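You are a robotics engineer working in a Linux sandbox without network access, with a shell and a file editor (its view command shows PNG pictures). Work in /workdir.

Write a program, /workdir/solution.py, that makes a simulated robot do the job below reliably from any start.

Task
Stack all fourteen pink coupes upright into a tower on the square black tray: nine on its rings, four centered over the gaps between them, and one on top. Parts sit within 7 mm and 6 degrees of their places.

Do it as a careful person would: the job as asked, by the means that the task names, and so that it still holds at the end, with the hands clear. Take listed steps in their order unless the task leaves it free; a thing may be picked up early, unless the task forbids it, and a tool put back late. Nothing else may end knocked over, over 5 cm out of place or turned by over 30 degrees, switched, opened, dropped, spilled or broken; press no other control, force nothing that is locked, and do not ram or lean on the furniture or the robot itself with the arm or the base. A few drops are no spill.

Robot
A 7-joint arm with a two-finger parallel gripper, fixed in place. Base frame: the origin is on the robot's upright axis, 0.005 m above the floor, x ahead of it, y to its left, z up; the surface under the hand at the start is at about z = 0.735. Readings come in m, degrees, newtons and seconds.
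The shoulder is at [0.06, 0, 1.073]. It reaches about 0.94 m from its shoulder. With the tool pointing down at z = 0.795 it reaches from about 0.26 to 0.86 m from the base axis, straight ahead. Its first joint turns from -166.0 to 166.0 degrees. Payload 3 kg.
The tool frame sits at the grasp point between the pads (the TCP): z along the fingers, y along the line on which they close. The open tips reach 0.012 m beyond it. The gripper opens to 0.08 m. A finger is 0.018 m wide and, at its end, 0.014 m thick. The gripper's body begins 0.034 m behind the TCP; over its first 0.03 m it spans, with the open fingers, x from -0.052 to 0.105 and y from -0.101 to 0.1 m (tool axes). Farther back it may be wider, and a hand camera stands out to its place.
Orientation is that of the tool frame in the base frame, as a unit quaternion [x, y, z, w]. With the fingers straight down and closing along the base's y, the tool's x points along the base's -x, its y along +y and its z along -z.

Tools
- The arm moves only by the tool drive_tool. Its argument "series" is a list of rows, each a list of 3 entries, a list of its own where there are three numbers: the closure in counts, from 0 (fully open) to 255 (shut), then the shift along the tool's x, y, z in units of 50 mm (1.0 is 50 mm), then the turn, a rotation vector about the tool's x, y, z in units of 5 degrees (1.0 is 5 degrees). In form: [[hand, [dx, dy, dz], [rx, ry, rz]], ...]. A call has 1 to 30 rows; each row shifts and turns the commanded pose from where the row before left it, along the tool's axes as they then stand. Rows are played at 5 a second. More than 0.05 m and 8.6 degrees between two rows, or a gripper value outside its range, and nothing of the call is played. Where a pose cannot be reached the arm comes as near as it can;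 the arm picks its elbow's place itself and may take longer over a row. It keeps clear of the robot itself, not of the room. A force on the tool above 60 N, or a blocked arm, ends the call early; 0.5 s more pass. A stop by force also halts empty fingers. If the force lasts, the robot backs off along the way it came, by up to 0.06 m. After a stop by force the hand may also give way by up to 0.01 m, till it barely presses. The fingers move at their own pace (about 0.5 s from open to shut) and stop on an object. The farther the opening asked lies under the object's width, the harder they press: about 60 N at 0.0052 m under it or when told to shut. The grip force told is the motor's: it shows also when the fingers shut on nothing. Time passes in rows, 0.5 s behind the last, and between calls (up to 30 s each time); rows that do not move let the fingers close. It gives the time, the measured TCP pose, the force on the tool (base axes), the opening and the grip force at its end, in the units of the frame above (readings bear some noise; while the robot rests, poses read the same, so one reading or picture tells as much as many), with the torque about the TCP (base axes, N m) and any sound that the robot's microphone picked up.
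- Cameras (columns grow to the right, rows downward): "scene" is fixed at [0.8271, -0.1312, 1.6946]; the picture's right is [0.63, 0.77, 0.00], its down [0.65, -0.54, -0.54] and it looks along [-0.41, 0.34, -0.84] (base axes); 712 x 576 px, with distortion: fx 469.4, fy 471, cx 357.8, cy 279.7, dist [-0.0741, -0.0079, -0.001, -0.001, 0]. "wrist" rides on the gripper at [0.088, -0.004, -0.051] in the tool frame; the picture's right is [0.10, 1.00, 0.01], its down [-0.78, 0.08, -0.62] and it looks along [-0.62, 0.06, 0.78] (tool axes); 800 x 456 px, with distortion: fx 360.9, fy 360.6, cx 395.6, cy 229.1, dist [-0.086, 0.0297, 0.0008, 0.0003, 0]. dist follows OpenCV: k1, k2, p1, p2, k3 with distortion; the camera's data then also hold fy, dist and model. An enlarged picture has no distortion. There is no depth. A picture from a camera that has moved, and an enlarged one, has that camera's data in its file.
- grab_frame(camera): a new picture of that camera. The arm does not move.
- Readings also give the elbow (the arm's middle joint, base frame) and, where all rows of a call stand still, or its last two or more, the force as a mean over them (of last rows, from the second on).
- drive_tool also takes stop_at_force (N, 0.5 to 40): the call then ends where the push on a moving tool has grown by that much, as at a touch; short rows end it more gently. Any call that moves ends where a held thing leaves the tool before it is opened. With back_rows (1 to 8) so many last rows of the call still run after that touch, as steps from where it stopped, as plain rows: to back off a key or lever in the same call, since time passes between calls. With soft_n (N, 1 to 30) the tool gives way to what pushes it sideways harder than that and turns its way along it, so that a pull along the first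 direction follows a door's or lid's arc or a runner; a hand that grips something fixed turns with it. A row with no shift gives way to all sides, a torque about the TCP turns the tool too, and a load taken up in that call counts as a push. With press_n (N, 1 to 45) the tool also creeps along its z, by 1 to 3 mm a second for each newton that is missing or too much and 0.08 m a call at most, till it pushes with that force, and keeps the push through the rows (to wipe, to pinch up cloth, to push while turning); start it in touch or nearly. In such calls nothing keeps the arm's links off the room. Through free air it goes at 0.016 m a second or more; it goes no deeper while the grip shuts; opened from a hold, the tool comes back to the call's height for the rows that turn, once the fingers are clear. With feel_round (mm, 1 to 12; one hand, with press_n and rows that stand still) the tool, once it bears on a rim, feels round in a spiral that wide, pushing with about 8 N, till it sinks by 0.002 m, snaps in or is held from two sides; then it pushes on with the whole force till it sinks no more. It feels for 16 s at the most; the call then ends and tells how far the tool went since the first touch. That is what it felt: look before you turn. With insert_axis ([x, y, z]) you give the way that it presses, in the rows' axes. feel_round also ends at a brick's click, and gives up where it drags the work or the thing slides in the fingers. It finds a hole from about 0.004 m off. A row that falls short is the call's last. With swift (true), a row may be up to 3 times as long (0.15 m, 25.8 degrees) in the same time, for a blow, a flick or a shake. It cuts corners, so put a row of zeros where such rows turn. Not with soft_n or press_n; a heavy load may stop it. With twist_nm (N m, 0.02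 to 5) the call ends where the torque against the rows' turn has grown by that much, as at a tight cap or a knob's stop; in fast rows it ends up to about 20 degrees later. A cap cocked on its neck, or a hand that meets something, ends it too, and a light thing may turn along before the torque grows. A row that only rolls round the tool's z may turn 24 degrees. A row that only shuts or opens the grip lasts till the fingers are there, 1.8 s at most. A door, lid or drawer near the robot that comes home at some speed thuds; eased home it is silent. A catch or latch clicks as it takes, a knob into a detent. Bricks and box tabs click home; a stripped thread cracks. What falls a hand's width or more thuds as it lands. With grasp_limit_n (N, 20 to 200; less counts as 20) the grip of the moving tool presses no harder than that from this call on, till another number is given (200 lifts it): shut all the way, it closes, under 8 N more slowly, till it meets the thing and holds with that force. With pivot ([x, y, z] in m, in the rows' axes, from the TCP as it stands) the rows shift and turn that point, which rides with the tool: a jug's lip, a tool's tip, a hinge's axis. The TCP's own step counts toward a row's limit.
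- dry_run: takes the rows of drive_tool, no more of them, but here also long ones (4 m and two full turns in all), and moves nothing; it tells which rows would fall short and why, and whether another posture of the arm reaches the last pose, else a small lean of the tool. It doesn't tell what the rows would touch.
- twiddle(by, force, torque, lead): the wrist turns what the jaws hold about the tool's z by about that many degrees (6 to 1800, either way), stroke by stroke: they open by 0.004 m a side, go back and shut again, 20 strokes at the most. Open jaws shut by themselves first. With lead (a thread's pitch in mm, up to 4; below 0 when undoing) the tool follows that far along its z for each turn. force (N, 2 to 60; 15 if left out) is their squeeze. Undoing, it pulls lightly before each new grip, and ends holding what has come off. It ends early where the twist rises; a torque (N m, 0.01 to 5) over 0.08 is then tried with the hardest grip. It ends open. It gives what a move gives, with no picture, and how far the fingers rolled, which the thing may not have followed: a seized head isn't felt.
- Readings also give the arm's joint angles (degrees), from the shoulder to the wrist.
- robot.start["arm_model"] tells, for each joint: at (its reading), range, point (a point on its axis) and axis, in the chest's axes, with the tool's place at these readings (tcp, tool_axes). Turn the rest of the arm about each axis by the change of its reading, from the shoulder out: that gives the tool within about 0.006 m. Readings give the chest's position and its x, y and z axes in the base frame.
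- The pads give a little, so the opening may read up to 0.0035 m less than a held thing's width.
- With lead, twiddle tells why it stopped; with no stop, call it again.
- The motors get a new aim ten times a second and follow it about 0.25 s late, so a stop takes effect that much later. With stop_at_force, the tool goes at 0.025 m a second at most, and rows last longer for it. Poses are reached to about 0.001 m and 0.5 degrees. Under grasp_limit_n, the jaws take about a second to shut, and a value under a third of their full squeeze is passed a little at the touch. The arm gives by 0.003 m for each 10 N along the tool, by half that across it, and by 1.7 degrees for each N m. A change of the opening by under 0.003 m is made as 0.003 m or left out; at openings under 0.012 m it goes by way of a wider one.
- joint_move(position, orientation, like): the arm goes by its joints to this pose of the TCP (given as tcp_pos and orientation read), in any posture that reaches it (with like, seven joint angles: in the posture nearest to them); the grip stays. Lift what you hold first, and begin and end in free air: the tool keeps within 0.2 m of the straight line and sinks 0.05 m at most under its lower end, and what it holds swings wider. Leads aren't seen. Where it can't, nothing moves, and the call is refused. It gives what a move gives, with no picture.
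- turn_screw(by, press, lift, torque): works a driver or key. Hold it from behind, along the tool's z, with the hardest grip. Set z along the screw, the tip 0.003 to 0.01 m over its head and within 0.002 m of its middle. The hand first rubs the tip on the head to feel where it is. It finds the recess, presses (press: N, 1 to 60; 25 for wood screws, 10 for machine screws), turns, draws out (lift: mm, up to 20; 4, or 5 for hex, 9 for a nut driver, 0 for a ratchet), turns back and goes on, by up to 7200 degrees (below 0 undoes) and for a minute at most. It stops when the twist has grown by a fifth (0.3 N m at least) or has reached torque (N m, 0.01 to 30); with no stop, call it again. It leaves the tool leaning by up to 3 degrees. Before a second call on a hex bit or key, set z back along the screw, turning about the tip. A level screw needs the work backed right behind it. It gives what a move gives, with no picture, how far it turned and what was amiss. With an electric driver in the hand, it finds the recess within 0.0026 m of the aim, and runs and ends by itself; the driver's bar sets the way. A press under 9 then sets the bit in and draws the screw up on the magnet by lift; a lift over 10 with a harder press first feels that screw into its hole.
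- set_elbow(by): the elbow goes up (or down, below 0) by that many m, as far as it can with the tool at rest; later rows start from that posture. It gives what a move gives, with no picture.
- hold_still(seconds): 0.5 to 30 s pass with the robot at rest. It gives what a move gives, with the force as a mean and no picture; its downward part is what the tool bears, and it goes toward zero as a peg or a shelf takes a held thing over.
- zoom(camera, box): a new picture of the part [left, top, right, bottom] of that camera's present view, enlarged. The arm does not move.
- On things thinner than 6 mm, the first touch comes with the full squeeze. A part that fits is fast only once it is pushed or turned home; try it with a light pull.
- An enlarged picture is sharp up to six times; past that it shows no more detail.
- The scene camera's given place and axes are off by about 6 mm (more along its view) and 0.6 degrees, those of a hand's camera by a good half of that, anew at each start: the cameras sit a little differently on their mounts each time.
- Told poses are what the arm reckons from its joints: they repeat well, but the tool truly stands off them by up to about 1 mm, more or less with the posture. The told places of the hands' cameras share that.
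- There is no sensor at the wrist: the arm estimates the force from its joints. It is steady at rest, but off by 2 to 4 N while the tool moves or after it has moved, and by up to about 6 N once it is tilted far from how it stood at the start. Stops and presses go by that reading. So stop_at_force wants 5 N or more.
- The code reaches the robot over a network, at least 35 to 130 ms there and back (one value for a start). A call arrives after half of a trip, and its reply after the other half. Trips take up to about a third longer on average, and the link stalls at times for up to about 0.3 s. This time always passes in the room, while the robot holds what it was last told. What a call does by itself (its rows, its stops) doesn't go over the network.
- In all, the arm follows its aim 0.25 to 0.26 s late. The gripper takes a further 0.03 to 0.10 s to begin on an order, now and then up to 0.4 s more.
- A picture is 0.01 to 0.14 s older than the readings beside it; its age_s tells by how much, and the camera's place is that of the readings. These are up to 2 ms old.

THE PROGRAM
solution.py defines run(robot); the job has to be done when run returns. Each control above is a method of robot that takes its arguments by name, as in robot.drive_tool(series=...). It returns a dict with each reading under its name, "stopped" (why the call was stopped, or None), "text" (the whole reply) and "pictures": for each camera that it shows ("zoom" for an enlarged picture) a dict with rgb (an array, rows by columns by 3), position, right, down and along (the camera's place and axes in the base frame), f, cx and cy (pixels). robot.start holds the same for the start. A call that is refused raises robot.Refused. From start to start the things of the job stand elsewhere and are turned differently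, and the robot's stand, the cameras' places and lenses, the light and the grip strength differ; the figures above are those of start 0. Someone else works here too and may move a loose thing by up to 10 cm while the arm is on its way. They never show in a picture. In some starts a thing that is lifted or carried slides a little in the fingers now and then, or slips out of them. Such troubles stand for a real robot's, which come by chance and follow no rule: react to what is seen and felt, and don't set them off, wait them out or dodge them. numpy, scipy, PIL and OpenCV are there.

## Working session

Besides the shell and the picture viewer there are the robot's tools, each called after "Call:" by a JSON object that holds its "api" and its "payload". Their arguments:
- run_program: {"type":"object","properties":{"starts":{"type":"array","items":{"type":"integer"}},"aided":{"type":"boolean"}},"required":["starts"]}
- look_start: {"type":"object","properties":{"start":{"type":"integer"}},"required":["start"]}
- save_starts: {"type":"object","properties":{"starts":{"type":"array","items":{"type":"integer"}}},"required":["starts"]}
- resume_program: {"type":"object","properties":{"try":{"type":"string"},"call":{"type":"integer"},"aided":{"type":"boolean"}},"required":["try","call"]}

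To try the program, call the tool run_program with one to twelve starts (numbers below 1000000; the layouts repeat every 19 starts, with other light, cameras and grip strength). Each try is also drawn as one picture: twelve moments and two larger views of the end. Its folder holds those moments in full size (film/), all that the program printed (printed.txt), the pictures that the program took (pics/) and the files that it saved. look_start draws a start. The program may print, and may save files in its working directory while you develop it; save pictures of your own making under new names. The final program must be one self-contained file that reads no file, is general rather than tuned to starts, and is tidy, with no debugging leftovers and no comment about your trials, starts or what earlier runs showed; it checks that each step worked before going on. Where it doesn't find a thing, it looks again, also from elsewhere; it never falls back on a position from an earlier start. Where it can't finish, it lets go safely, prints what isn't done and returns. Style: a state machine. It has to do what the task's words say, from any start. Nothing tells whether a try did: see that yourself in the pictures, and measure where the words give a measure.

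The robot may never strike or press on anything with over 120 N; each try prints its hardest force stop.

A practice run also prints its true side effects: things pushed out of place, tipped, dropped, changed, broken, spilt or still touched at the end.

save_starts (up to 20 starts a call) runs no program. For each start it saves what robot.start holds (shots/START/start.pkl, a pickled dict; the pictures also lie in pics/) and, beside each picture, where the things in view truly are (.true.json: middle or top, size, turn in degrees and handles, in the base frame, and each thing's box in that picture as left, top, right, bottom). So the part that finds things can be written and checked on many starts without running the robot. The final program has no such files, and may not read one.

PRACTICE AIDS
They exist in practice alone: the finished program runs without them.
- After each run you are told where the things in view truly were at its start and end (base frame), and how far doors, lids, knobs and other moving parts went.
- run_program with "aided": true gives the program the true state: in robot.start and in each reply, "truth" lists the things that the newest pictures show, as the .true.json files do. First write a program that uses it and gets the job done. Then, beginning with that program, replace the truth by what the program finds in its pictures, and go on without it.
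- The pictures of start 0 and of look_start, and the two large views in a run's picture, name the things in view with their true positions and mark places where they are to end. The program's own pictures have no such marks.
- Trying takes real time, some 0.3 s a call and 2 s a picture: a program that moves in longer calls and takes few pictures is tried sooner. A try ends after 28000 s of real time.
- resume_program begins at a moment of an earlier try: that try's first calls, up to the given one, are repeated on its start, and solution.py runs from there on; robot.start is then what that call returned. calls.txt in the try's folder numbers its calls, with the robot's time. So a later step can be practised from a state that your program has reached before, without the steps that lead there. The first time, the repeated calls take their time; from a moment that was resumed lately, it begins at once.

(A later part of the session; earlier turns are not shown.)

```bash
cd /workdir; ls; wc -l src/*; python3 dev/st.py 54 56 57 | head -150
```

```text
dev
log.txt
pics
runs
shots
solution.py
src
start0
   57 src/a_head.py
  531 src/b_see.py
  154 src/c_arm.py
  615 src/d_task.py
 1357 total
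== 019_start54
71 INJECT row 5 of 12
71 coupe [0.215, 0.549, 0.771] 86
73 CARRY->RECOVER #73 drive t130 [327.1 453.3 934.2] F [-0.2, -0.8, 0.6] op 0.0 0.1 injected
89 STOCK 14 changed True cpu 8.6 [188. 574.5 773.8] t85 s0.58
138 STOCK 14 changed True cpu 9.3 [188.1 574.4 773.5] t85 s0.59
161 INJECT row 9 of 15
161 coupe [0.318, 0.354, 0.77] 86
163 CARRY->RECOVER #163 drive t289 [418.5 268.1 934.2] F [-1.3, -1.6, 0.5] op 0.0 1.1 injected
179 STOCK 14 changed True cpu 9.4 [187.9 574.4 773.7] t85 s0.58|[331.5 319.9 770.7] t86 s0.57
204 parking cpu 0.9 ([509.4 205.7 816.1] t0 s0.70, None, slant 0 twist 25 lean 0)
224 parking cpu 1.0 ([509.4 205.7 816.1] t0 s0.70, None, slant 8 twist 25 lean 8)
244 parking cpu 1.0 ([509.4 205.7 816.1] t0 s0.70, None, slant 8 twist 25 lean 8)
264 parking cpu 1.0 ([509.4 205.7 816.1] t0 s0.70, None, slant 8 twist 25 lean 8)
284 parking cpu 1.0 ([509.4 205.7 816.1] t0 s0.70, None, slant 8 twist 25 lean 8)
304 parking cpu 1.0 ([509.4 205.7 816.1] t0 s0.70, None, slant 8 twist 25 lean 8)
324 parking cpu 1.0 ([509.4 205.7 816.1] t0 s0.70, None, slant 8 twist 25 lean 8)
344 parking cpu 1.0 ([509.4 205.7 816.1] t0 s0.70, None, slant 8 twist 25 lean 8)
364 parking cpu 1.0 ([509.4 205.7 816.1] t0 s0.70, None, slant 8 twist 25 lean 8)
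384 parking cpu 1.0 ([509.4 205.7 816.1] t0 s0.70, None, slant 8 twist 25 lean 8)
404 parking cpu 1.0 ([509.4 205.7 816.1] t0 s0.70, None, slant 8 twist 25 lean 8)
424 parking cpu 0.9 ([509.4 205.7 816.1] t0 s0.70, None, slant 8 twist 25 lean 8)
444 parking cpu 1.2 ([509.4 205.7 816.1] t0 s0.70, None, slant 8 twist 25 lean 8)
464 parking cpu 1.2 ([509.4 205.7 816.1] t0 s0.70, None, slant 8 twist 25 lean 8)
484 parking cpu 1.0 ([509.4 205.7 816.1] t0 s0.70, None, slant 8 twist 25 lean 8)
504 parking cpu 1.2 ([509.4 205.7 816.1] t0 s0.70, None, slant 8 twist 25 lean 8)
524 parking cpu 1.0 ([509.4 205.7 816.1] t0 s0.70, None, slant 8 twist 25 lean 8)
544 parking cpu 1.1 ([509.4 205.7 816.1] t0 s0.70, None, slant 8 twist 25 lean 8)
564 parking cpu 1.1 ([509.4 205.7 816.1] t0 s0.70, None, slant 8 twist 25 lean 8)
584 parking cpu 0.9 ([509.4 205.7 816.1] t0 s0.70, None, slant 8 twist 25 lean 8)
604 parking cpu 0.8 ([509.4 205.7 816.1] t0 s0.70, None, slant 8 twist 25 lean 8)
624 parking cpu 0.8 ([509.4 205.7 816.1] t0 s0.70, None, slant 8 twist 25 lean 8)
645 parking cpu 0.9 ([509.4 205.7 816.1] t0 s0.70, None, slant 8 twist 25 lean 8)
665 parking cpu 1.1 ([509.4 205.7 816.1] t0 s0.70, None, slant 8 twist 25 lean 8)
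685 parking cpu 0.9 ([509.4 205.7 816.1] t0 s0.70, None, slant 8 twist 25 lean 8)
705 parking cpu 0.9 ([509.4 205.7 816.1] t0 s0.70, None, slant 8 twist 25 lean 8)
725 parking cpu 1.0 ([509.4 205.7 816.1] t0 s0.70, None, slant 8 twist 25 lean 8)
745 parking cpu 0.9 ([509.4 205.7 816.1] t0 s0.70, None, slant 8 twist 25 lean 8)
765 parking cpu 0.9 ([509.4 205.7 816.1] t0 s0.70, None, slant 8 twist 25 lean 8)
791 STOCK 14 changed True cpu 8.4 [332. 320.7 769.9] t86 s0.60|[187.6 573.9 774.3] t85 s0.58
800 parking cpu 0.9 ([509.4 205.7 816.1] t0 s0.70, None, slant 8 twist 25 lean 8)
820 parking cpu 0.8 ([509.4 205.7 816.1] t0 s0.70, None, slant 8 twist 25 lean 8)
840 parking cpu 0.9 ([509.4 205.7 816.1] t0 s0.70, None, slant 8 twist 25 lean 8)
861 parking cpu 0.9 ([509.4 205.7 816.1] t0 s0.70, None, slant 8 twist 25 lean 8)
881 parking cpu 0.9 ([509.4 205.7 816.1] t0 s0.70, None, slant 8 twist 25 lean 8)
901 parking cpu 1.0 ([509.4 205.7 816.1] t0 s0.70, None, slant 8 twist 25 lean 8)
921 parking cpu 0.9 ([509.4 205.7 816.1] t0 s0.70, None, slant 8 twist 25 lean 8)
941 parking cpu 0.9 ([509.4 205.7 816.1] t0 s0.70, None, slant 8 twist 25 lean 8)
961 parking cpu 1.1 ([509.4 205.7 816.1] t0 s0.70, None, slant 8 twist 25 lean 8)
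981 parking cpu 1.1 ([509.4 205.7 816.1] t0 s0.70, None, slant 8 twist 25 lean 8)
1001 parking cpu 1.1 ([509.4 205.7 816.1] t0 s0.70, None, slant 8 twist 25 lean 8)
1021 parking cpu 1.0 ([509.4 205.7 816.1] t0 s0.70, None, slant 8 twist 25 lean 8)
1041 parking cpu 1.0 ([509.4 205.7 816.1] t0 s0.70, None, slant 8 twist 25 lean 8)
1061 parking cpu 1.0 ([509.4 205.7 816.1] t0 s0.70, None, slant 8 twist 25 lean 8)
== 019_start56
142 INJECT row 9 of 18
142 coupe [0.381, 0.538, 0.768] 91
144 CARRY->RECOVER #144 drive t247 [388.2 473.4 935.1] F [-1.2, 0.3, -1.6] op 0.0 10.7 injected
160 STOCK 14 changed True cpu 8.6 [409.8 558.9 765.1] t92 s0.64
227 STOCK 14 changed False cpu 9.6 [410.2 559.3 764.2] t92 s0.62
267 INJECT row 9 of 20
267 coupe [0.223, 0.595, 0.771] 86
269 CARRY->RECOVER #269 drive t469 [259.6 579.7 979.3] F [-0.5, -0.2, -1.8] op 0.0 20.4 injected
286 STOCK 14 changed True cpu 9.1 [241.4 565.5 773. ] t86 s0.89|[410.1 558.8 765. ] t91 s0.62
306 next_pick cpu 7.3 ([241.4 565.5 773. ] t86 s0.89, None, slant 88 twist 49 lean 2)
312 laying cpu 0.6 ([637.5 196.4 772.2] t86 s0.00, None, slant 88 twist -22 lean 2)
320 coupe [0.672, 0.194, 0.771] 87
339 STOCK 14 changed True cpu 9.6 [637.5 196. 773. ] t87 s0.80|[410.1 559. 765.4] t91 s0.62
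348 next_pick cpu 5.2 ([637.5 196. 773. ] t87 s0.80, None, slant 88 twist -22 lean 1)
354 laying cpu 0.6 ([637.5 196.4 772.2] t86 s0.00, None, slant 88 twist -22 lean 2)
380 STOCK 14 changed True cpu 9.9 [638.5 196.6 772. ] t87 s0.81|[409.9 559. 765.4] t91 s0.63
388 next_pick cpu 5.3 ([638.5 196.6 772. ] t87 s0.81, None, slant 88 twist -22 lean 1)
394 laying cpu 0.6 ([637.5 196.4 772.2] t86 s0.00, None, slant 88 twist -22 lean 2)
420 STOCK 14 changed True cpu 9.9 [637.9 195.4 773. ] t87 s0.80|[409.9 558.7 765.8] t91 s0.62
429 next_pick cpu 5.9 ([637.9 195.4 773. ] t87 s0.80, None, slant 88 twist -22 lean 1)
435 laying cpu 0.6 ([637.5 196.4 772.2] t86 s0.00, None, slant 88 twist -22 lean 2)
461 STOCK 14 changed True cpu 10.4 [638.5 196.4 772.2] t87 s0.80|[409.8 559. 765.7] t91 s0.62
470 next_pick cpu 5.5 ([638.5 196.4 772.2] t87 s0.80, None, slant 88 twist -22 lean 1)
476 laying cpu 0.6 ([637.5 196.4 772.2] t86 s0.00, None, slant 88 twist -22 lean 2)
502 STOCK 14 changed True cpu 9.9 [638.5 196.3 772.3] t87 s0.80|[410.1 558.5 765.5] t91 s0.63
511 next_pick cpu 5.6 ([638.5 196.3 772.3] t87 s0.80, None, slant 88 twist -22 lean 1)
517 laying cpu 0.6 ([637.5 196.4 772.2] t86 s0.00, None, slant 88 twist -22 lean 2)
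543 STOCK 14 changed True cpu 9.5 [637.5 196.5 772.2] t87 s0.79|[409.8 558.9 765.6] t91 s0.63
552 next_pick cpu 5.4 ([637.5 196.5 772.2] t87 s0.79, None, slant 88 twist -22 lean 1)
558 laying cpu 0.6 ([637.5 196.4 772.2] t86 s0.00, None, slant 88 twist -22 lean 2)
584 STOCK 14 changed True cpu 9.6 [637.8 196.4 772. ] t87 s0.78|[410.1 559.1 764.9] t91 s0.61
593 next_pick cpu 5.3 ([637.8 196.4 772. ] t87 s0.78, None, slant 88 twist -22 lean 1)
599 laying cpu 0.6 ([637.5 196.4 772.2] t86 s0.00, None, slant 88 twist -22 lean 2)
625 STOCK 14 changed True cpu 9.1 [638.1 196.1 772.9] t87 s0.79|[409.8 558.8 766. ] t91 s0.62
634 next_pick cpu 5.2 ([638.1 196.1 772.9] t87 s0.79, None, slant 88 twist -22 lean 1)
640 laying cpu 0.6 ([637.5 196.4 772.2] t86 s0.00, None, slant 88 twist -22 lean 2)
666 STOCK 14 changed True cpu 8.7 [638.4 196.2 772.5] t87 s0.79|[410. 559. 765.8] t91 s0.62
675 next_pick cpu 5.1 ([638.4 196.2 772.5] t87 s0.79, None, slant 88 twist -23 lean 1)
681 laying cpu 0.6 ([637.5 196.4 772.2] t86 s0.00, None, slant 88 twist -22 lean 2)
707 STOCK 14 changed True cpu 9.6 [637.9 196.6 772.7] t87 s0.79|[409.9 558.8 765.7] t91 s0.62
716 next_pick cpu 5.2 ([637.9 196.6 772.7] t87 s0.79, None, slant 88 twist -23 lean 1)
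722 laying cpu 0.5 ([637.5 196.4 772.2] t86 s0.00, None, slant 88 twist -22 lean 2)
748 STOCK 14 changed True cpu 9.1 [637.7 196.2 772.8] t87 s0.78|[410. 558.7 765.7] t91 s0.63
757 next_pick cpu 5.5 ([637.7 196.2 772.8] t87 s0.78, None, slant 88 twist -22 lean 1)
763 laying cpu 0.6 ([637.5 196.4 772.2] t86 s0.00, None, slant 88 twist -22 lean 2)
789 STOCK 14 changed True cpu 10.7 [637.7 196. 772.5] t87 s0.79|[410.1 558.7 765.4] t91 s0.62
798 next_pick cpu 6.1 ([637.7 196. 772.5] t87 s0.79, None, slant 88 twist -23 lean 1)
804 laying cpu 0.7 ([637.5 196.4 772.2] t86 s0.00, None, slant 88 twist -22 lean 2)
830 STOCK 14 changed True cpu 10.0 [636.7 197.1 772.8] t87 s0.79|[409.9 559.2 764.8] t91 s0.61
839 next_pick cpu 6.1 ([636.7 197.1 772.8] t87 s0.79, None, slant 88 twist -23 lean 1)
845 laying cpu 0.7 ([637.5 196.4 772.2] t86 s0.00, None, slant 88 twist -22 lean 2)
872 STOCK 14 changed True cpu 8.3 [638.6 196.3 772.6] t87 s0.78|[410. 558.8 765.3] t91 s0.63
881 next_pick cpu 4.8 ([638.6 196.3 772.6] t87 s0.78, None, slant 88 twist -23 lean 1)
887 laying cpu 0.6 ([637.5 196.4 772.2] t86 s0.00, None, slant 88 twist -22 lean 2)
913 STOCK 14 changed True cpu 9.6 [637.2 196.9 772. ] t87 s0.79|[409.9 558.8 765.5] t91 s0.64
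921 next_pick cpu 5.5 ([637.2 196.9 772. ] t87 s0.79, None, slant 88 twist -23 lean 1)
927 laying cpu 0.6 ([637.5 196.4 772.2] t86 s0.00, None, slant 88 twist -22 lean 2)
953 STOCK 14 changed True cpu 10.0 [638.9 196.1 773.6] t86 s0.80|[409.9 558.8 765. ] t91 s0.63
962 next_pick cpu 5.5 ([638.9 196.1 773.6] t86 s0.80, None, slant 88 twist -23 lean 2)
968 laying cpu 0.6 ([637.5 196.4 772.2] t86 s0.00, None, slant 88 twist -22 lean 2)
994 STOCK 14 changed True cpu 9.9 [639.9 197.2 773.7] t86 s0.80|[410. 558.8 765.7] t91 s0.63
1003 next_pick cpu 5.5 ([639.9 197.2 773.7] t86 s0.80, None, slant 88 twist -23 lean 2)
1009 laying cpu 0.6 ([637.5 196.4 772.2] t86 s0.00, None, slant 88 twist -22 lean 2)
1035 STOCK 14 changed True cpu 10.4 [637.5 196.1 772.8] t87 s0.78|[409.9 559. 765.2] t91 s0.63
1044 next_pick cpu 5.7 ([637.5 196.1 772.8] t87 s0.78, None, slant 88 twist -22 lean 1)
1050 laying cpu 0.7 ([637.5 196.4 772.2] t86 s0.00, None, slant 88 twist -22 lean 2)
1076 STOCK 14 changed True cpu 10.6 [639.5 195.9 772.3] t87 s0.79|[409.9 558.7 766. ] t91 s0.62
1085 next_pick cpu 5.7 ([639.5 195.9 772.3] t87 s0.79, None, slant 88 twist -23 lean 1)
1091 laying cpu 0.6 ([637.5 196.4 772.2] t86 s0.00, None, slant 88 twist -22 lean 2)
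1117 STOCK 14 changed True cpu 9.7 [639.1 196.9 772. ] t87 s0.79|[409.8 559.1 765.5] t91 s0.62
1125 next_pick cpu 5.4 ([639.1 196.9 772. ] t87 s0.79, None, slant 88 twist -23 lean 1)
1131 laying cpu 0.6 ([637.5 196.4 772.2] t86 s0.00, None, slant 88 twist -22 lean 2)
1157 STOCK 14 changed True cpu 8.8 [639.2 196.6 773.4] t86 s0.80|[410. 558.9 764.9] t91 s0.62
1166 next_pick cpu 4.9 ([639.2 196.6 773.4] t86 s0.80, None, slant 88 twist -22 lean 2)
1172 laying cpu 0.5 ([637.5 196.4 772.2] t86 s0.00, None, slant 88 twist -22 lean 2)
1198 STOCK 14 changed True cpu 8.7 [639. 197. 772.6] t87 s0.79|[410. 558.9 765.4] t91 s0.62
1207 next_pick cpu 4.9 ([639. 197. 772.6] t87 s0.79, None, slant 88 twist -23 lean 1)
1213 laying cpu 0.5 ([637.5 196.4 772.2] t86 s0.00, None, slant 88 twist -22 lean 2)
1239 STOCK 14 changed True cpu 8.4 [639.3 197.1 772.3] t87 s0.79|[410.1 559. 765.1] t91 s0.64
1248 next_pick cpu 4.7 ([639.3 197.1 772.3] t87 s0.79, None, slant 88 twist -23 lean 1)
1254 laying cpu 0.5 ([637.5 196.4 772.2] t86 s0.00, None, slant 88 twist -22 lean 2)
1280 STOCK 14 changed True cpu 9.0 [636.8 197.3 773.2] t87 s0.79|[409.8 558.9 765.7] t91 s0.62
1289 next_pick cpu 5.1 ([636.8 197.3 773.2] t87 s0.79, None, slant 88 twist -23 lean 1)
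1295 laying cpu 0.5 ([637.5 196.4 772.2] t86 s0.00, None, slant 88 twist -22 lean 2)
1321 STOCK 14 changed True cpu 10.7 [638.7 196.2 772.9] t87 s0.79|[409.9 558.7 765.4] t91 s0.62
1330 next_pick cpu 5.0 ([638.7 196.2 772.9] t87 s0.79, None, slant 88 twist -22 lean 1)
1336 laying cpu 0.6 ([637.5 196.4 772.2] t86 s0.00, None, slant 88 twist -22 lean 2)
1344 coupe [0.67, 0.19, 0.771] 87
1363 STOCK 14 changed True cpu 10.5 [636.3 192.2 772.2] t87 s0.78|[410. 558.8 765.6] t91 s0.62
1372 next_pick cpu 5.2 ([636.3 192.2 772.2] t87 s0.78, None, slant 96 twist -23 lean 9)
1378 laying cpu 0.6 ([637.5 196.4 772.2] t86 s0.00, None, slant 96 twist -22 lean 10)
== 019_start57
57 INJECT row 8 of 12
57 coupe [0.409, 0.305, 0.761] 84
59 CARRY->RECOVER #59 drive t105 [471.9 443.4 929.6] F [1.4, -0.5, -0.5] op 0.0 11.2 injected
```

```bash
cd /workdir; cat src/a_head.py src/c_arm.py
```

```text
"""Stack fourteen coupes into a 9-4-1 tower on the ringed tray.

Lengths are in metres and angles in degrees, in the robot's base frame.
A coupe's centre is the middle of its mouth; its axis runs from foot to mouth.
"""
from collections import Counter
from dataclasses import dataclass, replace
from enum import Enum, auto
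from functools import partial
from itertools import product

import cv2
import numpy as np
from scipy.ndimage import gaussian_filter, gaussian_filter1d, maximum_filter
from scipy.optimize import least_squares
from scipy.spatial.transform import Rotation

UP = np.array([0.0, 0.0, 1.0])
RINGS = [(i, j) for i in (-1, 0, 1) for j in (-1, 0, 1)]

# Places as (i, j, tier), in an order that always leaves room for the fingers.
PLACES = [(0, 0, 0), (1, 0, 0), (0, 1, 0), (0, -1, 0), (-1, 0, 0),
          (1, 1, 0), (1, -1, 0), (-1, 1, 0), (-1, -1, 0),
          (0.5, 0.5, 1), (0.5, -0.5, 1), (-0.5, 0.5, 1), (-0.5, -0.5, 1),
          (0, 0, 2)]

# Proportions of the set; its size is measured from the pitch of the rings.
RING_PER_PITCH = 0.431
WIDTH_PER_PITCH = 0.949
HEIGHT_PER_WIDTH = 1.296
RIM_CIRCLE = (0.49, 0.024)      # radius and depth under the mouth, in widths
BOWL = [(0.5, 0.0), (0.502, 0.055), (0.473, 0.2), (0.398, 0.35), (0.265, 0.46), (0.07, 0.53)]
STEM = [(0.055, depth) for depth in (0.53, 0.7, 0.87, 1.04, 1.2)]
FOOT = [(0.1, 1.22), (0.418, 1.283)]
LYING_SLOPE = 0.065             # of the axis of a coupe that lies on its side

# What a fit may change, out of a coupe's x, y, z and two tilts.
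LEVEL, SHIFT, PINCHED, FREE = [0, 1], [0, 1, 2], [2, 3, 4], [0, 1, 2, 3, 4]

SURFACE_GUESS = 0.74            # seeds the first look only; the height is then measured
FINGER_REACH = 0.012            # from the TCP to the fingertips
GRIP_DEPTH = 0.005              # the rim lies this far up the pads, clear of their grooves
GRIP_PLAY = 0.012               # of the open jaws over a coupe's width, to take it
RELEASE_PLAY = 0.008            # and to let it go
GRIP_FORCE = 20
TOUCH_FORCE = 6
BUMP_FORCE = 12
LIP_HEIGHT = 0.008              # of the trays' edges over their floors
POST_HEIGHT = 0.2               # allowed for thin upright things on the table
TRAVEL_HEIGHT = 0.19            # of the TCP, with the gripper's body above the posts
SURVEY_HEIGHT = 0.37
TWIST_RANGE = (-105, 195)       # of the hand, from pointing away from the shoulder
MOST_LEAN = 52                  # of the fingers from straight down, with the wrist well above the table
SLANTS = range(-152, 153, 8)    # of the fingers to a coupe's axis, where a straight grip will not do
FOUND = 0.38                    # share of a coupe's outline that a picture has to show
GOOD_FIT = 0.0035               # a coupe farther off than this is set down anew
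TOLERANCE = 0.0065


# --------------------------------------------------------------------- arm

class Arm:
    """Moves, jaws and pictures, in terms of poses in the base frame."""

    def __init__(self, robot):
        self.robot = robot
        self.closure = 0
        self.mount = np.zeros(6)
        self.note(robot.start)
        model = robot.start["arm_model"]
        joints = np.array(model["point"])
        self.shoulder = joints[1] + robot.start["chest position"]
        self.span = np.linalg.norm(joints[3] - joints[1]) + np.linalg.norm(joints[5] - joints[3])
        hand = np.array(model["tcp"]) - joints[5]
        self.hand_length = abs(hand @ model["axis"][6])
        self.hand_offset = np.sqrt(hand @ hand - self.hand_length ** 2)
        camera = robot.start["pictures"]["wrist"]
        self.eye = (camera["position"] - self.position) @ self.axes
        self.gaze = camera["along"] @ self.axes

    def note(self, reply):
        self.reply = reply
        self.position = np.array(reply["tcp_pos"], float)
        self.axes = Rotation.from_quat(reply["orientation"]).as_matrix()
        self.opening = reply["opening"]

    def direction(self, position):
        return azimuth(position - self.shoulder)

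    def twist(self, position, axes):
        return wrap(azimuth(axes[:, 1]) - 90 - self.direction(position), sum(TWIST_RANGE) / 2 - 180)

    def overreach(self, position, axes):
        flange = position - self.hand_length * axes[:, 2] - self.shoulder
        along = flange @ axes[:, 2]
        stretch = np.hypot(along, np.linalg.norm(flange - along * axes[:, 2]) - self.hand_offset)
        return max(stretch - self.span + 0.012, 0)

    def reaches(self, position, axes):
        return not self.overreach(position, axes) and TWIST_RANGE[0] <= self.twist(position, axes) <= TWIST_RANGE[1]

    def within_reach(self, position, axes):
        """The pose, drawn toward the shoulder if it lies too far out."""
        return position - 1.2 * self.overreach(position, axes) * bearing(self.direction(position)), axes

    @staticmethod
    def fingers(opening):
        """Points on each of the two fingers, in the tool frame."""
        tip = lattice(np.linspace(-0.009, 0.009, 5), np.linspace(0, 0.015, 5), [FINGER_REACH, -0.008])
        root = lattice(np.linspace(-0.0105, 0.0105, 3), np.linspace(0, 0.027, 4), [-0.014, -0.026])
        one = np.vstack([tip, root]) + [0, opening / 2, 0]
        return [one, one * [1, -1, 1]]

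    def body(self):
        """Points on the gripper's body, its camera and the wrist, in the tool frame."""
        x, y, z = self.eye
        return np.vstack([lattice(np.linspace(-0.032, 0.032, 5), np.linspace(-0.104, 0.104, 15), [-0.036, -0.1]),
                          lattice([-0.052], [-0.025, 0, 0.025], [-0.034, -0.1]),
                          lattice(np.linspace(0.04, x + 0.022, 6), y + np.linspace(-0.026, 0.026, 4),
                                  [z + 0.017, -0.09]),
                          circle(-0.105 * UP, 0.085, 24), circle(-0.155 * UP, 0.125, 30), circle(-0.21 * UP, 0.15, 30)])

    def path(self, start, end, step, turn=8):
        """Poses along the straight way between two, the hand turning within its range of twist."""
        yaws = [self.twist(*pose) + self.direction(pose[0]) for pose in (start, end)]
        leans = [Rotation.from_matrix(attitude(yaw).T @ pose[1]).as_rotvec(degrees=True)
                 for yaw, pose in zip(yaws, (start, end))]
        angle = abs(yaws[1] - yaws[0]) + np.linalg.norm(leans[1] - leans[0])
        count = int(max(np.linalg.norm(end[0] - start[0]) / step, angle / turn)) + 1
        for share in np.arange(1, count + 1) / count:
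            position, yaw, lean = (a + share * (b - a) for a, b in ((start[0], end[0]), yaws, leans))
            yield position, attitude(yaw) @ Rotation.from_rotvec(lean, degrees=True).as_matrix()

    def rows(self, legs, turn=8):
        """Rows along straight legs, each given as its end position, end axes and longest step."""
        poses = [(self.position, self.axes)]
        for *end, step in legs:
            poses += list(self.path(poses[-1], end, step, turn))
        return [[self.closure, ((after - position) @ axes / 0.05).tolist(),
                 (Rotation.from_matrix(axes.T @ turned).as_rotvec(degrees=True) / 5).tolist()]
                for (position, axes), (after, turned) in zip(poses, poses[1:])]

    def can_follow(self, *poses):
        """Whether the joints allow the way through these poses."""
        rows = self.rows([(*pose, 0.2) for pose in poses], turn=25)
        return "every row is in reach" in self.robot.dry_run(series=rows)["text"]

    def still(self, count):
        return [[self.closure, [0, 0, 0], [0, 0, 0]]] * count

    def move(self, *legs, **options):
        """Follow the legs and come to rest; tells whether the tool got there unstopped."""
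        rows = self.rows(legs) + self.still(1)
        for first in range(0, len(rows), 30):
            self.note(self.robot.drive_tool(series=rows[first:first + 30], **options))
            if self.reply["stopped"] or "out of reach" in self.reply["text"]:
                break
        return not self.reply["stopped"] and np.linalg.norm(self.position - legs[-1][0]) < 0.006

    def rise(self, by, step=0.025, **options):
        return self.move((self.position + by * UP, self.axes, step), **options)

    def feel(self, position, axes, step=0.002, expected=-np.inf):
        """Creep toward a pose; tells whether something stopped the tool.

        The force estimate is noisy, so a touch counts only at the expected height or when it repeats."""
        last = np.inf
        for _ in range(5):
            self.move((position, axes, step), stop_at_force=TOUCH_FORCE)
            if "as was asked" not in (self.reply["stopped"] or ""):
                break
            if self.position[2] < expected + 0.002 or self.position[2] > last - 0.0015:
                break
            last, step = self.position[2], min(step, 0.002)
        return bool(self.reply["stopped"])

    def aim_jaws(self, opening):
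        """Set the opening that the following rows ask for."""
        self.closure = int(np.clip(round(255 * (1 - opening / 0.08)), 0, 255))

    def set_jaws(self, opening):
        self.aim_jaws(opening)
        self.note(self.robot.drive_tool(series=self.still(1), grasp_limit_n=GRIP_FORCE))

    def straighten(self, height):
        """Undo the roll that the upper arm gathers over many moves, with the tool at least that high."""
        if abs(self.reply["joint angles"][2]) <= 35:
            return
        if self.position[2] < height:
            self.rise(height - self.position[2])
        angles = self.reply["joint angles"]
        like = [self.direction(self.position), 0, 0, angles[3], 0, angles[5], -self.twist(self.position, self.axes)]
        try:
            self.note(self.robot.joint_move(position=self.reply["tcp_pos"], orientation=self.reply["orientation"],
                                            like=[float(angle) for angle in like]))
        except self.robot.Refused:
            print("The arm cannot change its posture here and keeps it.")

    def viewpoint(self, target, height, twist=0.0, lean=0.0):
        """A tool pose at that height from which the hand camera looks at the target."""
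        axes = attitude(self.direction(target) + twist, lean)
        eye, gaze = axes @ self.eye, axes @ self.gaze
        return self.within_reach(target - gaze * (target[2] - height - eye[2]) / gaze[2] - eye, axes)

    def look(self, load=()):
        """A picture from the hand, which knows what the fingers and their load hide."""
        hand = [solid @ self.axes.T + self.position for solid in self.fingers(self.opening) + list(load)]
        return View(self.robot.grab_frame(camera="wrist")["pictures"]["wrist"], self.mount, hand)

    def overview(self):
        return View(self.robot.grab_frame(camera="scene")["pictures"]["scene"])
```

```bash
cd /workdir; sed -n 1,420p src/d_task.py
```

```text
# ------------------------------------------------------------------- table

class Table:
    """What is known of the tray, the coupes that are not in the hand, and the things around them."""

    def __init__(self, tray):
        self.tray = tray
        self.floor = tray.centre[2]
        self.width = WIDTH_PER_PITCH * tray.pitch
        self.height = HEIGHT_PER_WIDTH * self.width
        self.coupes = []
        self.stands = []
        self.scenery = np.zeros((0, 4))

    def level(self, tier):
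        return self.floor + (tier + 1) * self.height

    def ideal(self, place):
        return Coupe(at_height(self.tray.spot(*place[:2]), self.level(place[2])), UP, self.width)

    def lying(self, stand, slope):
        """A coupe on its side at a stand, with its mouth toward the robot."""
        axis = unit(bearing(azimuth(stand.centre) + 160) + slope * UP)
        return Coupe(at_height(stand.centre + 0.4 * self.height * axis, self.floor + self.width / 2), axis, self.width)

    def rings(self):
        return np.array([self.tray.spot(*ring) for ring in RINGS])

    def others(self, coupe):
        return [other for other in self.coupes if other is not coupe]

    def buried(self, coupe):
        return any(coupe.carries(other) for other in self.coupes)

    def vacant(self, coupe, widths=0.6):
        return all(coupe.distance(other) > widths * self.width for other in self.coupes)

    def intrudes(self, coupe):
        """Whether a coupe is in the tower's way, or the tower would be in the way of taking it."""
        return clearance(self.rings(), coupe.columns()) < self.width / 2 + (0.012 if coupe.upright else 0.08)

    def best_views(self, views, coupe):
        """The three views that show most of a coupe from nearest."""
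        points, solids = np.vstack(coupe.solids()), solids_of(self.others(coupe))
        return sorted(views, key=lambda view: -view.shows(points, solids).mean() ** 2
                      / np.linalg.norm(view.origin - coupe.centre))[:3]

    def measure(self, views, guess):
        """Fit a coupe in any pose; one that is nearly upright at a tier's height is taken to be exactly so."""
        fit = partial(fit_coupe, self.best_views(views, guess), others=self.coupes)
        rim = fit(guess, FREE, whole=False, search=0.006)
        seen = fit(likeliest(fit(start, FREE, search=0.008) for start in (guess, rim)), FREE)
        share = max([seen.share] + [0.7 * other.share for other in (guess, rim) if other.distance(seen) < 0.003])
        level = self.level(round((seen.centre[2] - self.floor) / self.height) - 1)
        if seen.upright and abs(seen.centre[2] - level) < 0.0035:
            seen = fit(Coupe(at_height(seen.centre, level), UP, self.width), LEVEL)
        return replace(seen, share=share)

    def unmoved(self, views, coupe, least):
        """Whether a view that shows that share of a coupe's rim has it where it was, or there is no such view."""
        rim, solids = coupe.loop(RIM_CIRCLE, 36), solids_of(self.others(coupe))
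        fits = [fit_coupe([view], coupe, LEVEL, whole=False) for view in views
                if unit(view.origin - coupe.centre)[2] > 0.5 and view.shows(rim, solids).mean() > least]
        return not fits or any(seen.share > 0.28 and seen.distance(coupe) < 0.003 for seen in fits)

    def contradicted(self, view, point):
        """Whether a view shows that the tray or the coupes near a point are no longer as known."""
        there, due = ring_support([view], self.tray, self.coupes)
        if flat_distance(point, self.tray.centre) < 0.15 and due > 30 and there < 0.45 * due:
            return True
        near = [coupe for coupe in self.coupes if coupe.upright and flat_distance(coupe.centre, point) < 0.12]
        return (not all(self.unmoved([view], coupe, 0.85) for coupe in near)
                or any(seen.share > 0.7 and all(seen.distance(coupe) > 0.008 for coupe in self.coupes)
                       for seen in find_upright(view, at_height(point, self.level(0)), 0.14, self.width)))

    def track_tray(self, views):
        """Find the tray anew if its rings are no longer where they were; tells whether it has moved."""
        views = sorted(views, key=lambda view: flat_distance(view.origin, self.tray.centre))[:3]
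        found = [find_tray(view, self.tray.centre, 0.26, [self.tray.pitch]) for view in views]
        found = [refine_tray(views, tray.facing(self.tray.yaw)) for tray in found if tray]
        support = [ring_support(views, tray)[0] for tray in found]
        if not found or max(support) < 1.25 * ring_support(views, self.tray)[0] + 20:
            return False
        self.tray = found[np.argmax(support)]
        return True

    def take_stock(self, views, count):
        """Bring the list of coupes up to date, given how many there should be; tells whether it changed."""
        known = self.coupes
        self.coupes = [coupe for coupe in known if coupe.upright and coupe.share > 0
                       and self.unmoved(self.best_views(views, coupe), coupe, 0.6)]
        self.add(views, [seen for view, tier in product(views, range(3)) for seen in
                         find_upright(view, view.land(UP[None], self.level(tier))[0], 0.32 - 0.08 * tier, self.width)])
        for old in sorted(known, key=lambda old: -old.centre[2]):
            if self.buried(old) and self.vacant(old):
                self.coupes.append(old)
        if 0 < len(self.coupes) < count:
            self.add(views, find_strays(views, self.coupes, self.space(), self.width))
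        del self.coupes[count:]
        return len(known) != len(self.coupes) or any(self.vacant(old, 0.05) for old in known)

    def add(self, views, guesses):
        """Add the coupes that several views bear out at or near the guesses."""
        fits = []
        for guess in sorted(guesses, key=lambda guess: -guess.share):
            if self.vacant(guess) and all(guess.distance(fit) > 0.004 or fit.share < FOUND for fit in fits):
                fits.append(self.measure(views, guess))
        for seen in sorted(fits, key=lambda seen: -seen.share):
            if seen.share > FOUND and self.vacant(seen):
                self.coupes.append(seen)

    def space(self):
        """A grid of points over the table, as far as a coupe may have strayed."""
        ranges = np.arange(-0.28, 0.32, 0.008), np.arange(-0.72, 0.72, 0.008), np.arange(0, 0.25, 0.008)
        ahead = Rotation.from_euler("Z", azimuth(self.tray.centre), degrees=True)
        return (self.tray.centre + ahead.apply(lattice(*ranges))).reshape(*map(len, ranges), 3)

    def map_surroundings(self, views):
        """Note where a coupe can be stood aside, and the other things that the hand has to avoid."""
        aside = [coupe for coupe in self.coupes if coupe.upright and not self.intrudes(coupe)]
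        for coupe in aside:
            inward = np.mean([other.centre - coupe.centre for other in aside if coupe.distance(other) < 0.2], axis=0)
            self.stands.append(coupe.shifted(0.12 * inward))
        centres = np.vstack([self.rings()] + [coupe.centre for coupe in self.coupes])
        low, high = centres.min(axis=0) - 0.22, centres.max(axis=0) + 0.22

        def around(cell, heights, nearest):
            points = lattice(np.arange(low[0], high[0], cell), np.arange(low[1], high[1], cell), self.floor + heights)
            distance = flat_distance(points[:, None], centres).min(axis=1)
            return points[(distance > nearest) & (distance < 0.22)]

        posts = find_posts(views, around(0.003, np.zeros(1), 0.075)) + POST_HEIGHT * UP
        clutter = find_clutter(views, self.coupes, around(0.012, np.array([0.02, 0.045, 0.07]), 0.06)) + 0.015 * UP
        tops = np.vstack([posts, clutter])
        self.scenery = np.column_stack([tops, np.full(len(tops), 0.007)])


# ---------------------------------------------------------------- planning

def pose_for(hold, coupe, axes):
    """The tool pose, turned least from the given axes, that brings a coupe held like this onto that one."""
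    axes = turn_between(axes @ hold.axis, coupe.axis) @ axes
    return coupe.centre - axes @ hold.centre, axes


def slant_of(hold):
    """The angle between the fingers and the axis of the coupe that they hold."""
    return tilt_of(-hold.axis)


def by_foot(hold):
    return np.linalg.norm(hold.foot) < np.linalg.norm(hold.centre)


@dataclass
class Step:
    """One end of a transfer: the coupe's pose there, how it sits in the hand, and the tool's axes."""
    coupe: Coupe
    hold: Coupe
    axes: np.ndarray
    merit: float
    place: tuple = None

    @property
    def pose(self):
        return pose_for(self.hold, self.coupe, self.axes)

    def resembles(self, other):
        return self.coupe is other.coupe and self.hold is other.hold and np.sum(self.axes * other.axes) > 2.8

    def place_points(self, points):
        """From the tool's frame at this step to the base frame."""
        position, axes = self.pose
        return points @ axes.T + position


class Planner:
    """Chooses which coupe goes where, and how the hand has to stand to touch nothing else."""

    def __init__(self, arm, table):
        self.arm, self.table = arm, table
        self.hand = np.vstack([*arm.fingers(table.width + GRIP_PLAY), arm.body()])
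        self.settings = Counter()
        self.setbacks = []
        self.reserved = np.zeros((0, 3))

    def seats(self):
        """The places that are filled well enough, each with its coupe."""
        seats = {}
        for place, coupe in product(PLACES, self.table.coupes):
            miss = coupe.centre - self.table.ideal(place).centre
            final = self.table.buried(coupe) or self.settings[place] >= 3
            if (np.linalg.norm(miss[:2]) < (TOLERANCE if final else GOOD_FIT) and abs(miss[2]) < TOLERANCE
                    and coupe.upright and self.supported(place, seats) and not self.in_way(coupe)):
                seats[place] = coupe
        return seats

    @staticmethod
    def supported(place, seats):
        i, j, tier = place
        return tier == 0 or all((i + a, j + b, tier - 1) in seats for a, b in product((-0.5, 0.5), repeat=2))

    def in_way(self, coupe):
        """Whether a coupe stands where the hand has to be to take a fallen one."""
        return coupe.upright and clearance(self.reserved, coupe.columns()) < 0.006

    def crossing(self, position, axes, hold=None):
        """The ends of the lowest clear way from above the hand to above a pose."""
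        arm, table = self.arm, self.table
        points = np.vstack([self.hand, *(hold.solids() if hold else ())])
        obstacles = np.vstack([columns_of(table.coupes), table.scenery])
        for height in table.floor + np.arange(TRAVEL_HEIGHT, SURVEY_HEIGHT, 0.015):
            start, end = (arm.within_reach(at_height(spot, max(height, spot[2])), way)
                          for spot, way in ((arm.position, arm.axes), (position, axes)))
            tall = obstacles[obstacles[:, 2] > height - 0.12]
            if all(clearance(points @ way.T + spot, tall) > 0.022 for spot, way in [start, *arm.path(start, end, 0.02)]):
                break
        return start, end

    def steps(self, coupe, hold, play, others):
        """The ways to have the hand at a coupe among others, each rated by the room that it leaves."""
        arm, table = self.arm, self.table
        obstacles, scenery = (columns[flat_distance(columns[:, :3], coupe.centre) < 0.3]
                              for columns in (columns_of(others), table.scenery))
        obstacles = np.vstack([obstacles, [*at_height(coupe.centre, table.floor + LIP_HEIGHT), 1.0]])
        parts = np.vstack(arm.fingers(coupe.width + play)), arm.body()
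        for spin in range(0, 360, 5):
            position, axes = pose_for(hold, coupe, frame_on(coupe.axis) @ attitude(spin))
            if not (tilt_of(-axes[:, 2]) < MOST_LEAN and arm.reaches(position, axes)
                    and arm.reaches(at_height(position, table.level(2.4)), axes)):
                continue
            fingers, body = (part @ axes.T + position for part in parts)
            tips, bulk = clearance(fingers, obstacles), clearance(body, obstacles)
            if tips < 0.0005 or bulk < 0.005:
                continue
            failed = sum(1 + 3 * (way @ axes[:, 1] > 0.95) for spot, way in self.setbacks
                         if flat_distance(spot, position) < 0.02)
            awry = abs(wrap(azimuth(axes[:, 1]) - 90 - arm.direction(table.tray.centre)))
            room = 1000 * min(tips, 0.007) + 200 * min(bulk, 0.02) + 1000 * min(clearance(body, scenery), 0.012)
            strain = 0.012 * awry + 0.1 * tilt_of(-axes[:, 2]) + (40 if by_foot(hold) else 0.2 * slant_of(hold))
            yield Step(coupe, hold, axes, room - strain - failed - 10 * flat_distance(position, table.tray.centre))

    def feasible(self, steps):
        """The distinct steps that the arm can carry out, the best first."""
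        tried = []
        for step in sorted(steps, key=lambda step: -step.merit):
            if len(tried) > 40 or any(step.resembles(other) for other in tried):
                continue
            tried.append(step)
            if tilt_of(-step.axes[:, 2]) < 10 or self.arm.can_follow(*self.crossing(*step.pose), step.pose):
                yield step

    def picks(self, coupe, slants, others):
        """Ways to take a coupe across its rim, or from behind across its foot, at those slants to its axis."""
        for slant in slants:
            axis = UP @ attitude(0, slant)
            depth = GRIP_DEPTH if abs(slant) < 100 else self.table.height - GRIP_DEPTH
            yield from self.steps(coupe, Coupe(depth * axis, axis, coupe.width, 1.0), GRIP_PLAY, others)

    def seating(self, hold, taken=None):
        """The step that puts a well-held coupe on the first place that is ready for it, or None."""
        if slant_of(hold) > 28 or hold.share < FOUND:
            return None
        seats, others = self.seats(), self.table.others(taken)
        for place in PLACES:
            if place in seats or not self.supported(place, seats):
                continue
            goal = self.table.ideal(place)
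            for neighbour in (seats[other] for other in seats if other[2] == place[2]):
                squeeze = goal.width + 0.0015 - goal.distance(neighbour)
                goal = goal.shifted(np.clip(squeeze, 0, 0.002) * unit(at_level(goal.centre - neighbour.centre)))
            if self.has_room(goal, others, -0.002):
                for step in self.feasible(self.steps(goal, hold, RELEASE_PLAY, others)):
                    return replace(step, place=place)
        return None

    def parking(self, hold, taken=None):
        """The step that stands a held coupe aside, where it can be taken from straight above, or None."""
        others = self.table.others(taken)
        stands = [stand for stand in self.table.stands if self.has_room(stand, others, 0.005)
                  and self.arm.reaches(stand.centre * [1.05, 1.05, 1], attitude(azimuth(stand.centre)))]
        return next(self.feasible(step for stand in stands for step in self.steps(stand, hold, GRIP_PLAY, others)), None)

    def laying(self, hold, taken=None):
        """The step that lays a held coupe where another grip can stand it up, or None."""
        table, others = self.table, self.table.others(taken)
        beds = [table.lying(stand, -0.36 if by_foot(hold) else LYING_SLOPE) for stand in table.stands]
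        beds = [bed for bed in beds if self.has_room(bed, others, 0.01) and not table.intrudes(bed)]
        return next(self.feasible(step for bed in beds for step in self.steps(bed, hold, GRIP_PLAY, others)), None)

    def has_room(self, goal, others, gap):
        bowl, stem, foot = goal.solids(24)
        points = np.vstack([bowl, stem, foot + TOLERANCE * UP])
        return clearance(points, columns_of(others)) > gap and not self.in_way(goal)

    def useful(self, picks):
        """The best pick after which the coupe can be stood in a better place, or else be laid in one, or None."""
        second_best = None
        for step in self.feasible(picks):
            coupe, hold = step.coupe, step.hold
            awkward = self.table.intrudes(coupe) or self.in_way(coupe) or slant_of(hold) > 1
            if self.seating(hold, coupe) or awkward and self.parking(hold, coupe):
                return step
            if not second_best and not coupe.upright and self.laying(hold, coupe):
                second_best = step
        return second_best

    def reserve(self):
        """Keep free the least crowded room from which a coupe that has fallen by the tower can be taken."""
        table = self.table
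        fallen = [coupe for coupe in table.coupes if not coupe.upright]
        picks = [step for coupe in fallen if table.intrudes(coupe)
                 for step in self.picks(coupe, SLANTS, [other for other in fallen if other is not coupe])]
        for step in picks:
            self.reserved = step.place_points(self.hand)
            step.merit -= 30 * sum(1 + 2 * table.buried(coupe) for coupe in table.coupes if self.in_way(coupe))
        step = next(self.feasible(picks), None)
        self.reserved = step.place_points(self.hand) if step else np.zeros((0, 3))

    def next_pick(self):
        """The best coupe to move next; those in the way come first, and a straight grip before a slanted one."""
        table = self.table
        self.reserve()
        seated = self.seats().values()
        loose = [coupe for coupe in table.coupes if coupe not in seated and not table.buried(coupe)]
        urgent = [coupe for coupe in loose if table.intrudes(coupe) or self.in_way(coupe)]
        for coupes, slants in product((urgent, loose), ([0], SLANTS)):
            step = self.useful(step for coupe in coupes for step in self.picks(coupe, slants, table.others(coupe)))
            if step:
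                return step
        return None


# ----------------------------------------------------------- state machine

class State(Enum):
    FIND_TRAY = auto()
    CALIBRATE = auto()
    SURVEY = auto()
    CHOOSE = auto()
    APPROACH = auto()
    GRASP = auto()
    CARRY = auto()
    SET_DOWN = auto()
    RELEASE = auto()
    RECOVER = auto()
    FINISH = auto()
    DONE = auto()


VISIT_LIMITS = {State.FIND_TRAY: 6, State.SURVEY: 30, State.CHOOSE: 60, State.CARRY: 50}


class TowerBuilder:
    """Each state is the method of its name, and returns the state that follows."""

    def __init__(self, robot):
        self.arm = Arm(robot)
        self.visits = Counter()
        self.previous = self.sighting = self.table = self.planner = self.step = self.hold = None
        self.confirmed = False

    def run(self):
        state = State.FIND_TRAY
        while state is not State.DONE:
            self.visits[state] += 1
            if self.visits[state] > VISIT_LIMITS.get(state, np.inf):
                state = State.FINISH
            try:
                following = getattr(self, state.name.lower())()
            except self.arm.robot.Refused as refusal:
                print(f"A call was refused in state {state.name}: {refusal}")
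                following = State.DONE if state is State.FINISH else State.FINISH
            self.previous, state = state, following

    def look(self):
        return self.arm.look(self.hold.solids() if self.hold else ())

    def travel(self, position, axes, descend=True):
        """Go up, across above everything, and down to a pose."""
        start, end = self.planner.crossing(position, axes, self.hold)
        legs = [(*start, 0.025), (*end, 0.04 if self.hold else 0.05)]
        return self.arm.move(*legs, (position, axes, 0.03)) if descend else self.arm.move(*legs)

    def climb(self):
        """Go straight up to where nothing can be in the way, whatever has changed on the table."""
        arm = self.arm
        arm.move((*arm.within_reach(at_height(arm.position, self.table.floor + SURVEY_HEIGHT), arm.axes), 0.025))

    def gripping(self):
        span = self.table.width * (2 * FOOT[-1][0] if by_foot(self.step.hold) else 1)
        return abs(self.arm.opening - span + 0.001) < 0.004 and self.arm.reply["gripper_force"] > 5

    def disturbed(self, view):
        """Whether things near the hand have moved, unless a survey has just ruled that out."""
        return not self.confirmed and self.table.contradicted(view, self.step.coupe.centre)

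    def see_hold(self):
        """Measure how the coupe sits in the fingers, where it may have slid or swung; gives the view."""
        view, position, axes, fits = self.arm.look(), self.arm.position, self.arm.axes, []
        for swing, slide in product((0, 8, -8, 16, -16, 24, -24), (0, 0.004, 0.008, 0.012, 0.016, -0.004)):
            guess = self.hold.out_of(position, axes @ Rotation.from_euler("Y", swing, degrees=True).as_matrix())
            fits.append(fit_coupe([view], guess.shifted(-slide * UP), PINCHED))
            if fits[-1].share > 1.5 * FOUND:
                break
        seen = likeliest(fits)
        self.hold = seen.into(position, axes) if seen.share > FOUND else replace(self.hold, share=0.0)
        view.hand += seen.solids()
        return view

    def find_tray(self):
        """Sight the rings with the scene camera, or else with the hand's as it goes round."""
        arm = self.arm
        middle = at_height(arm.shoulder, SURFACE_GUESS)
        arm.aim_jaws(0.08)
        arm.rise(max(SURFACE_GUESS + 0.3 - arm.position[2], 0))
        tray = find_tray(arm.overview(), middle, 0.95)
        start = arm.direction(arm.position)
```

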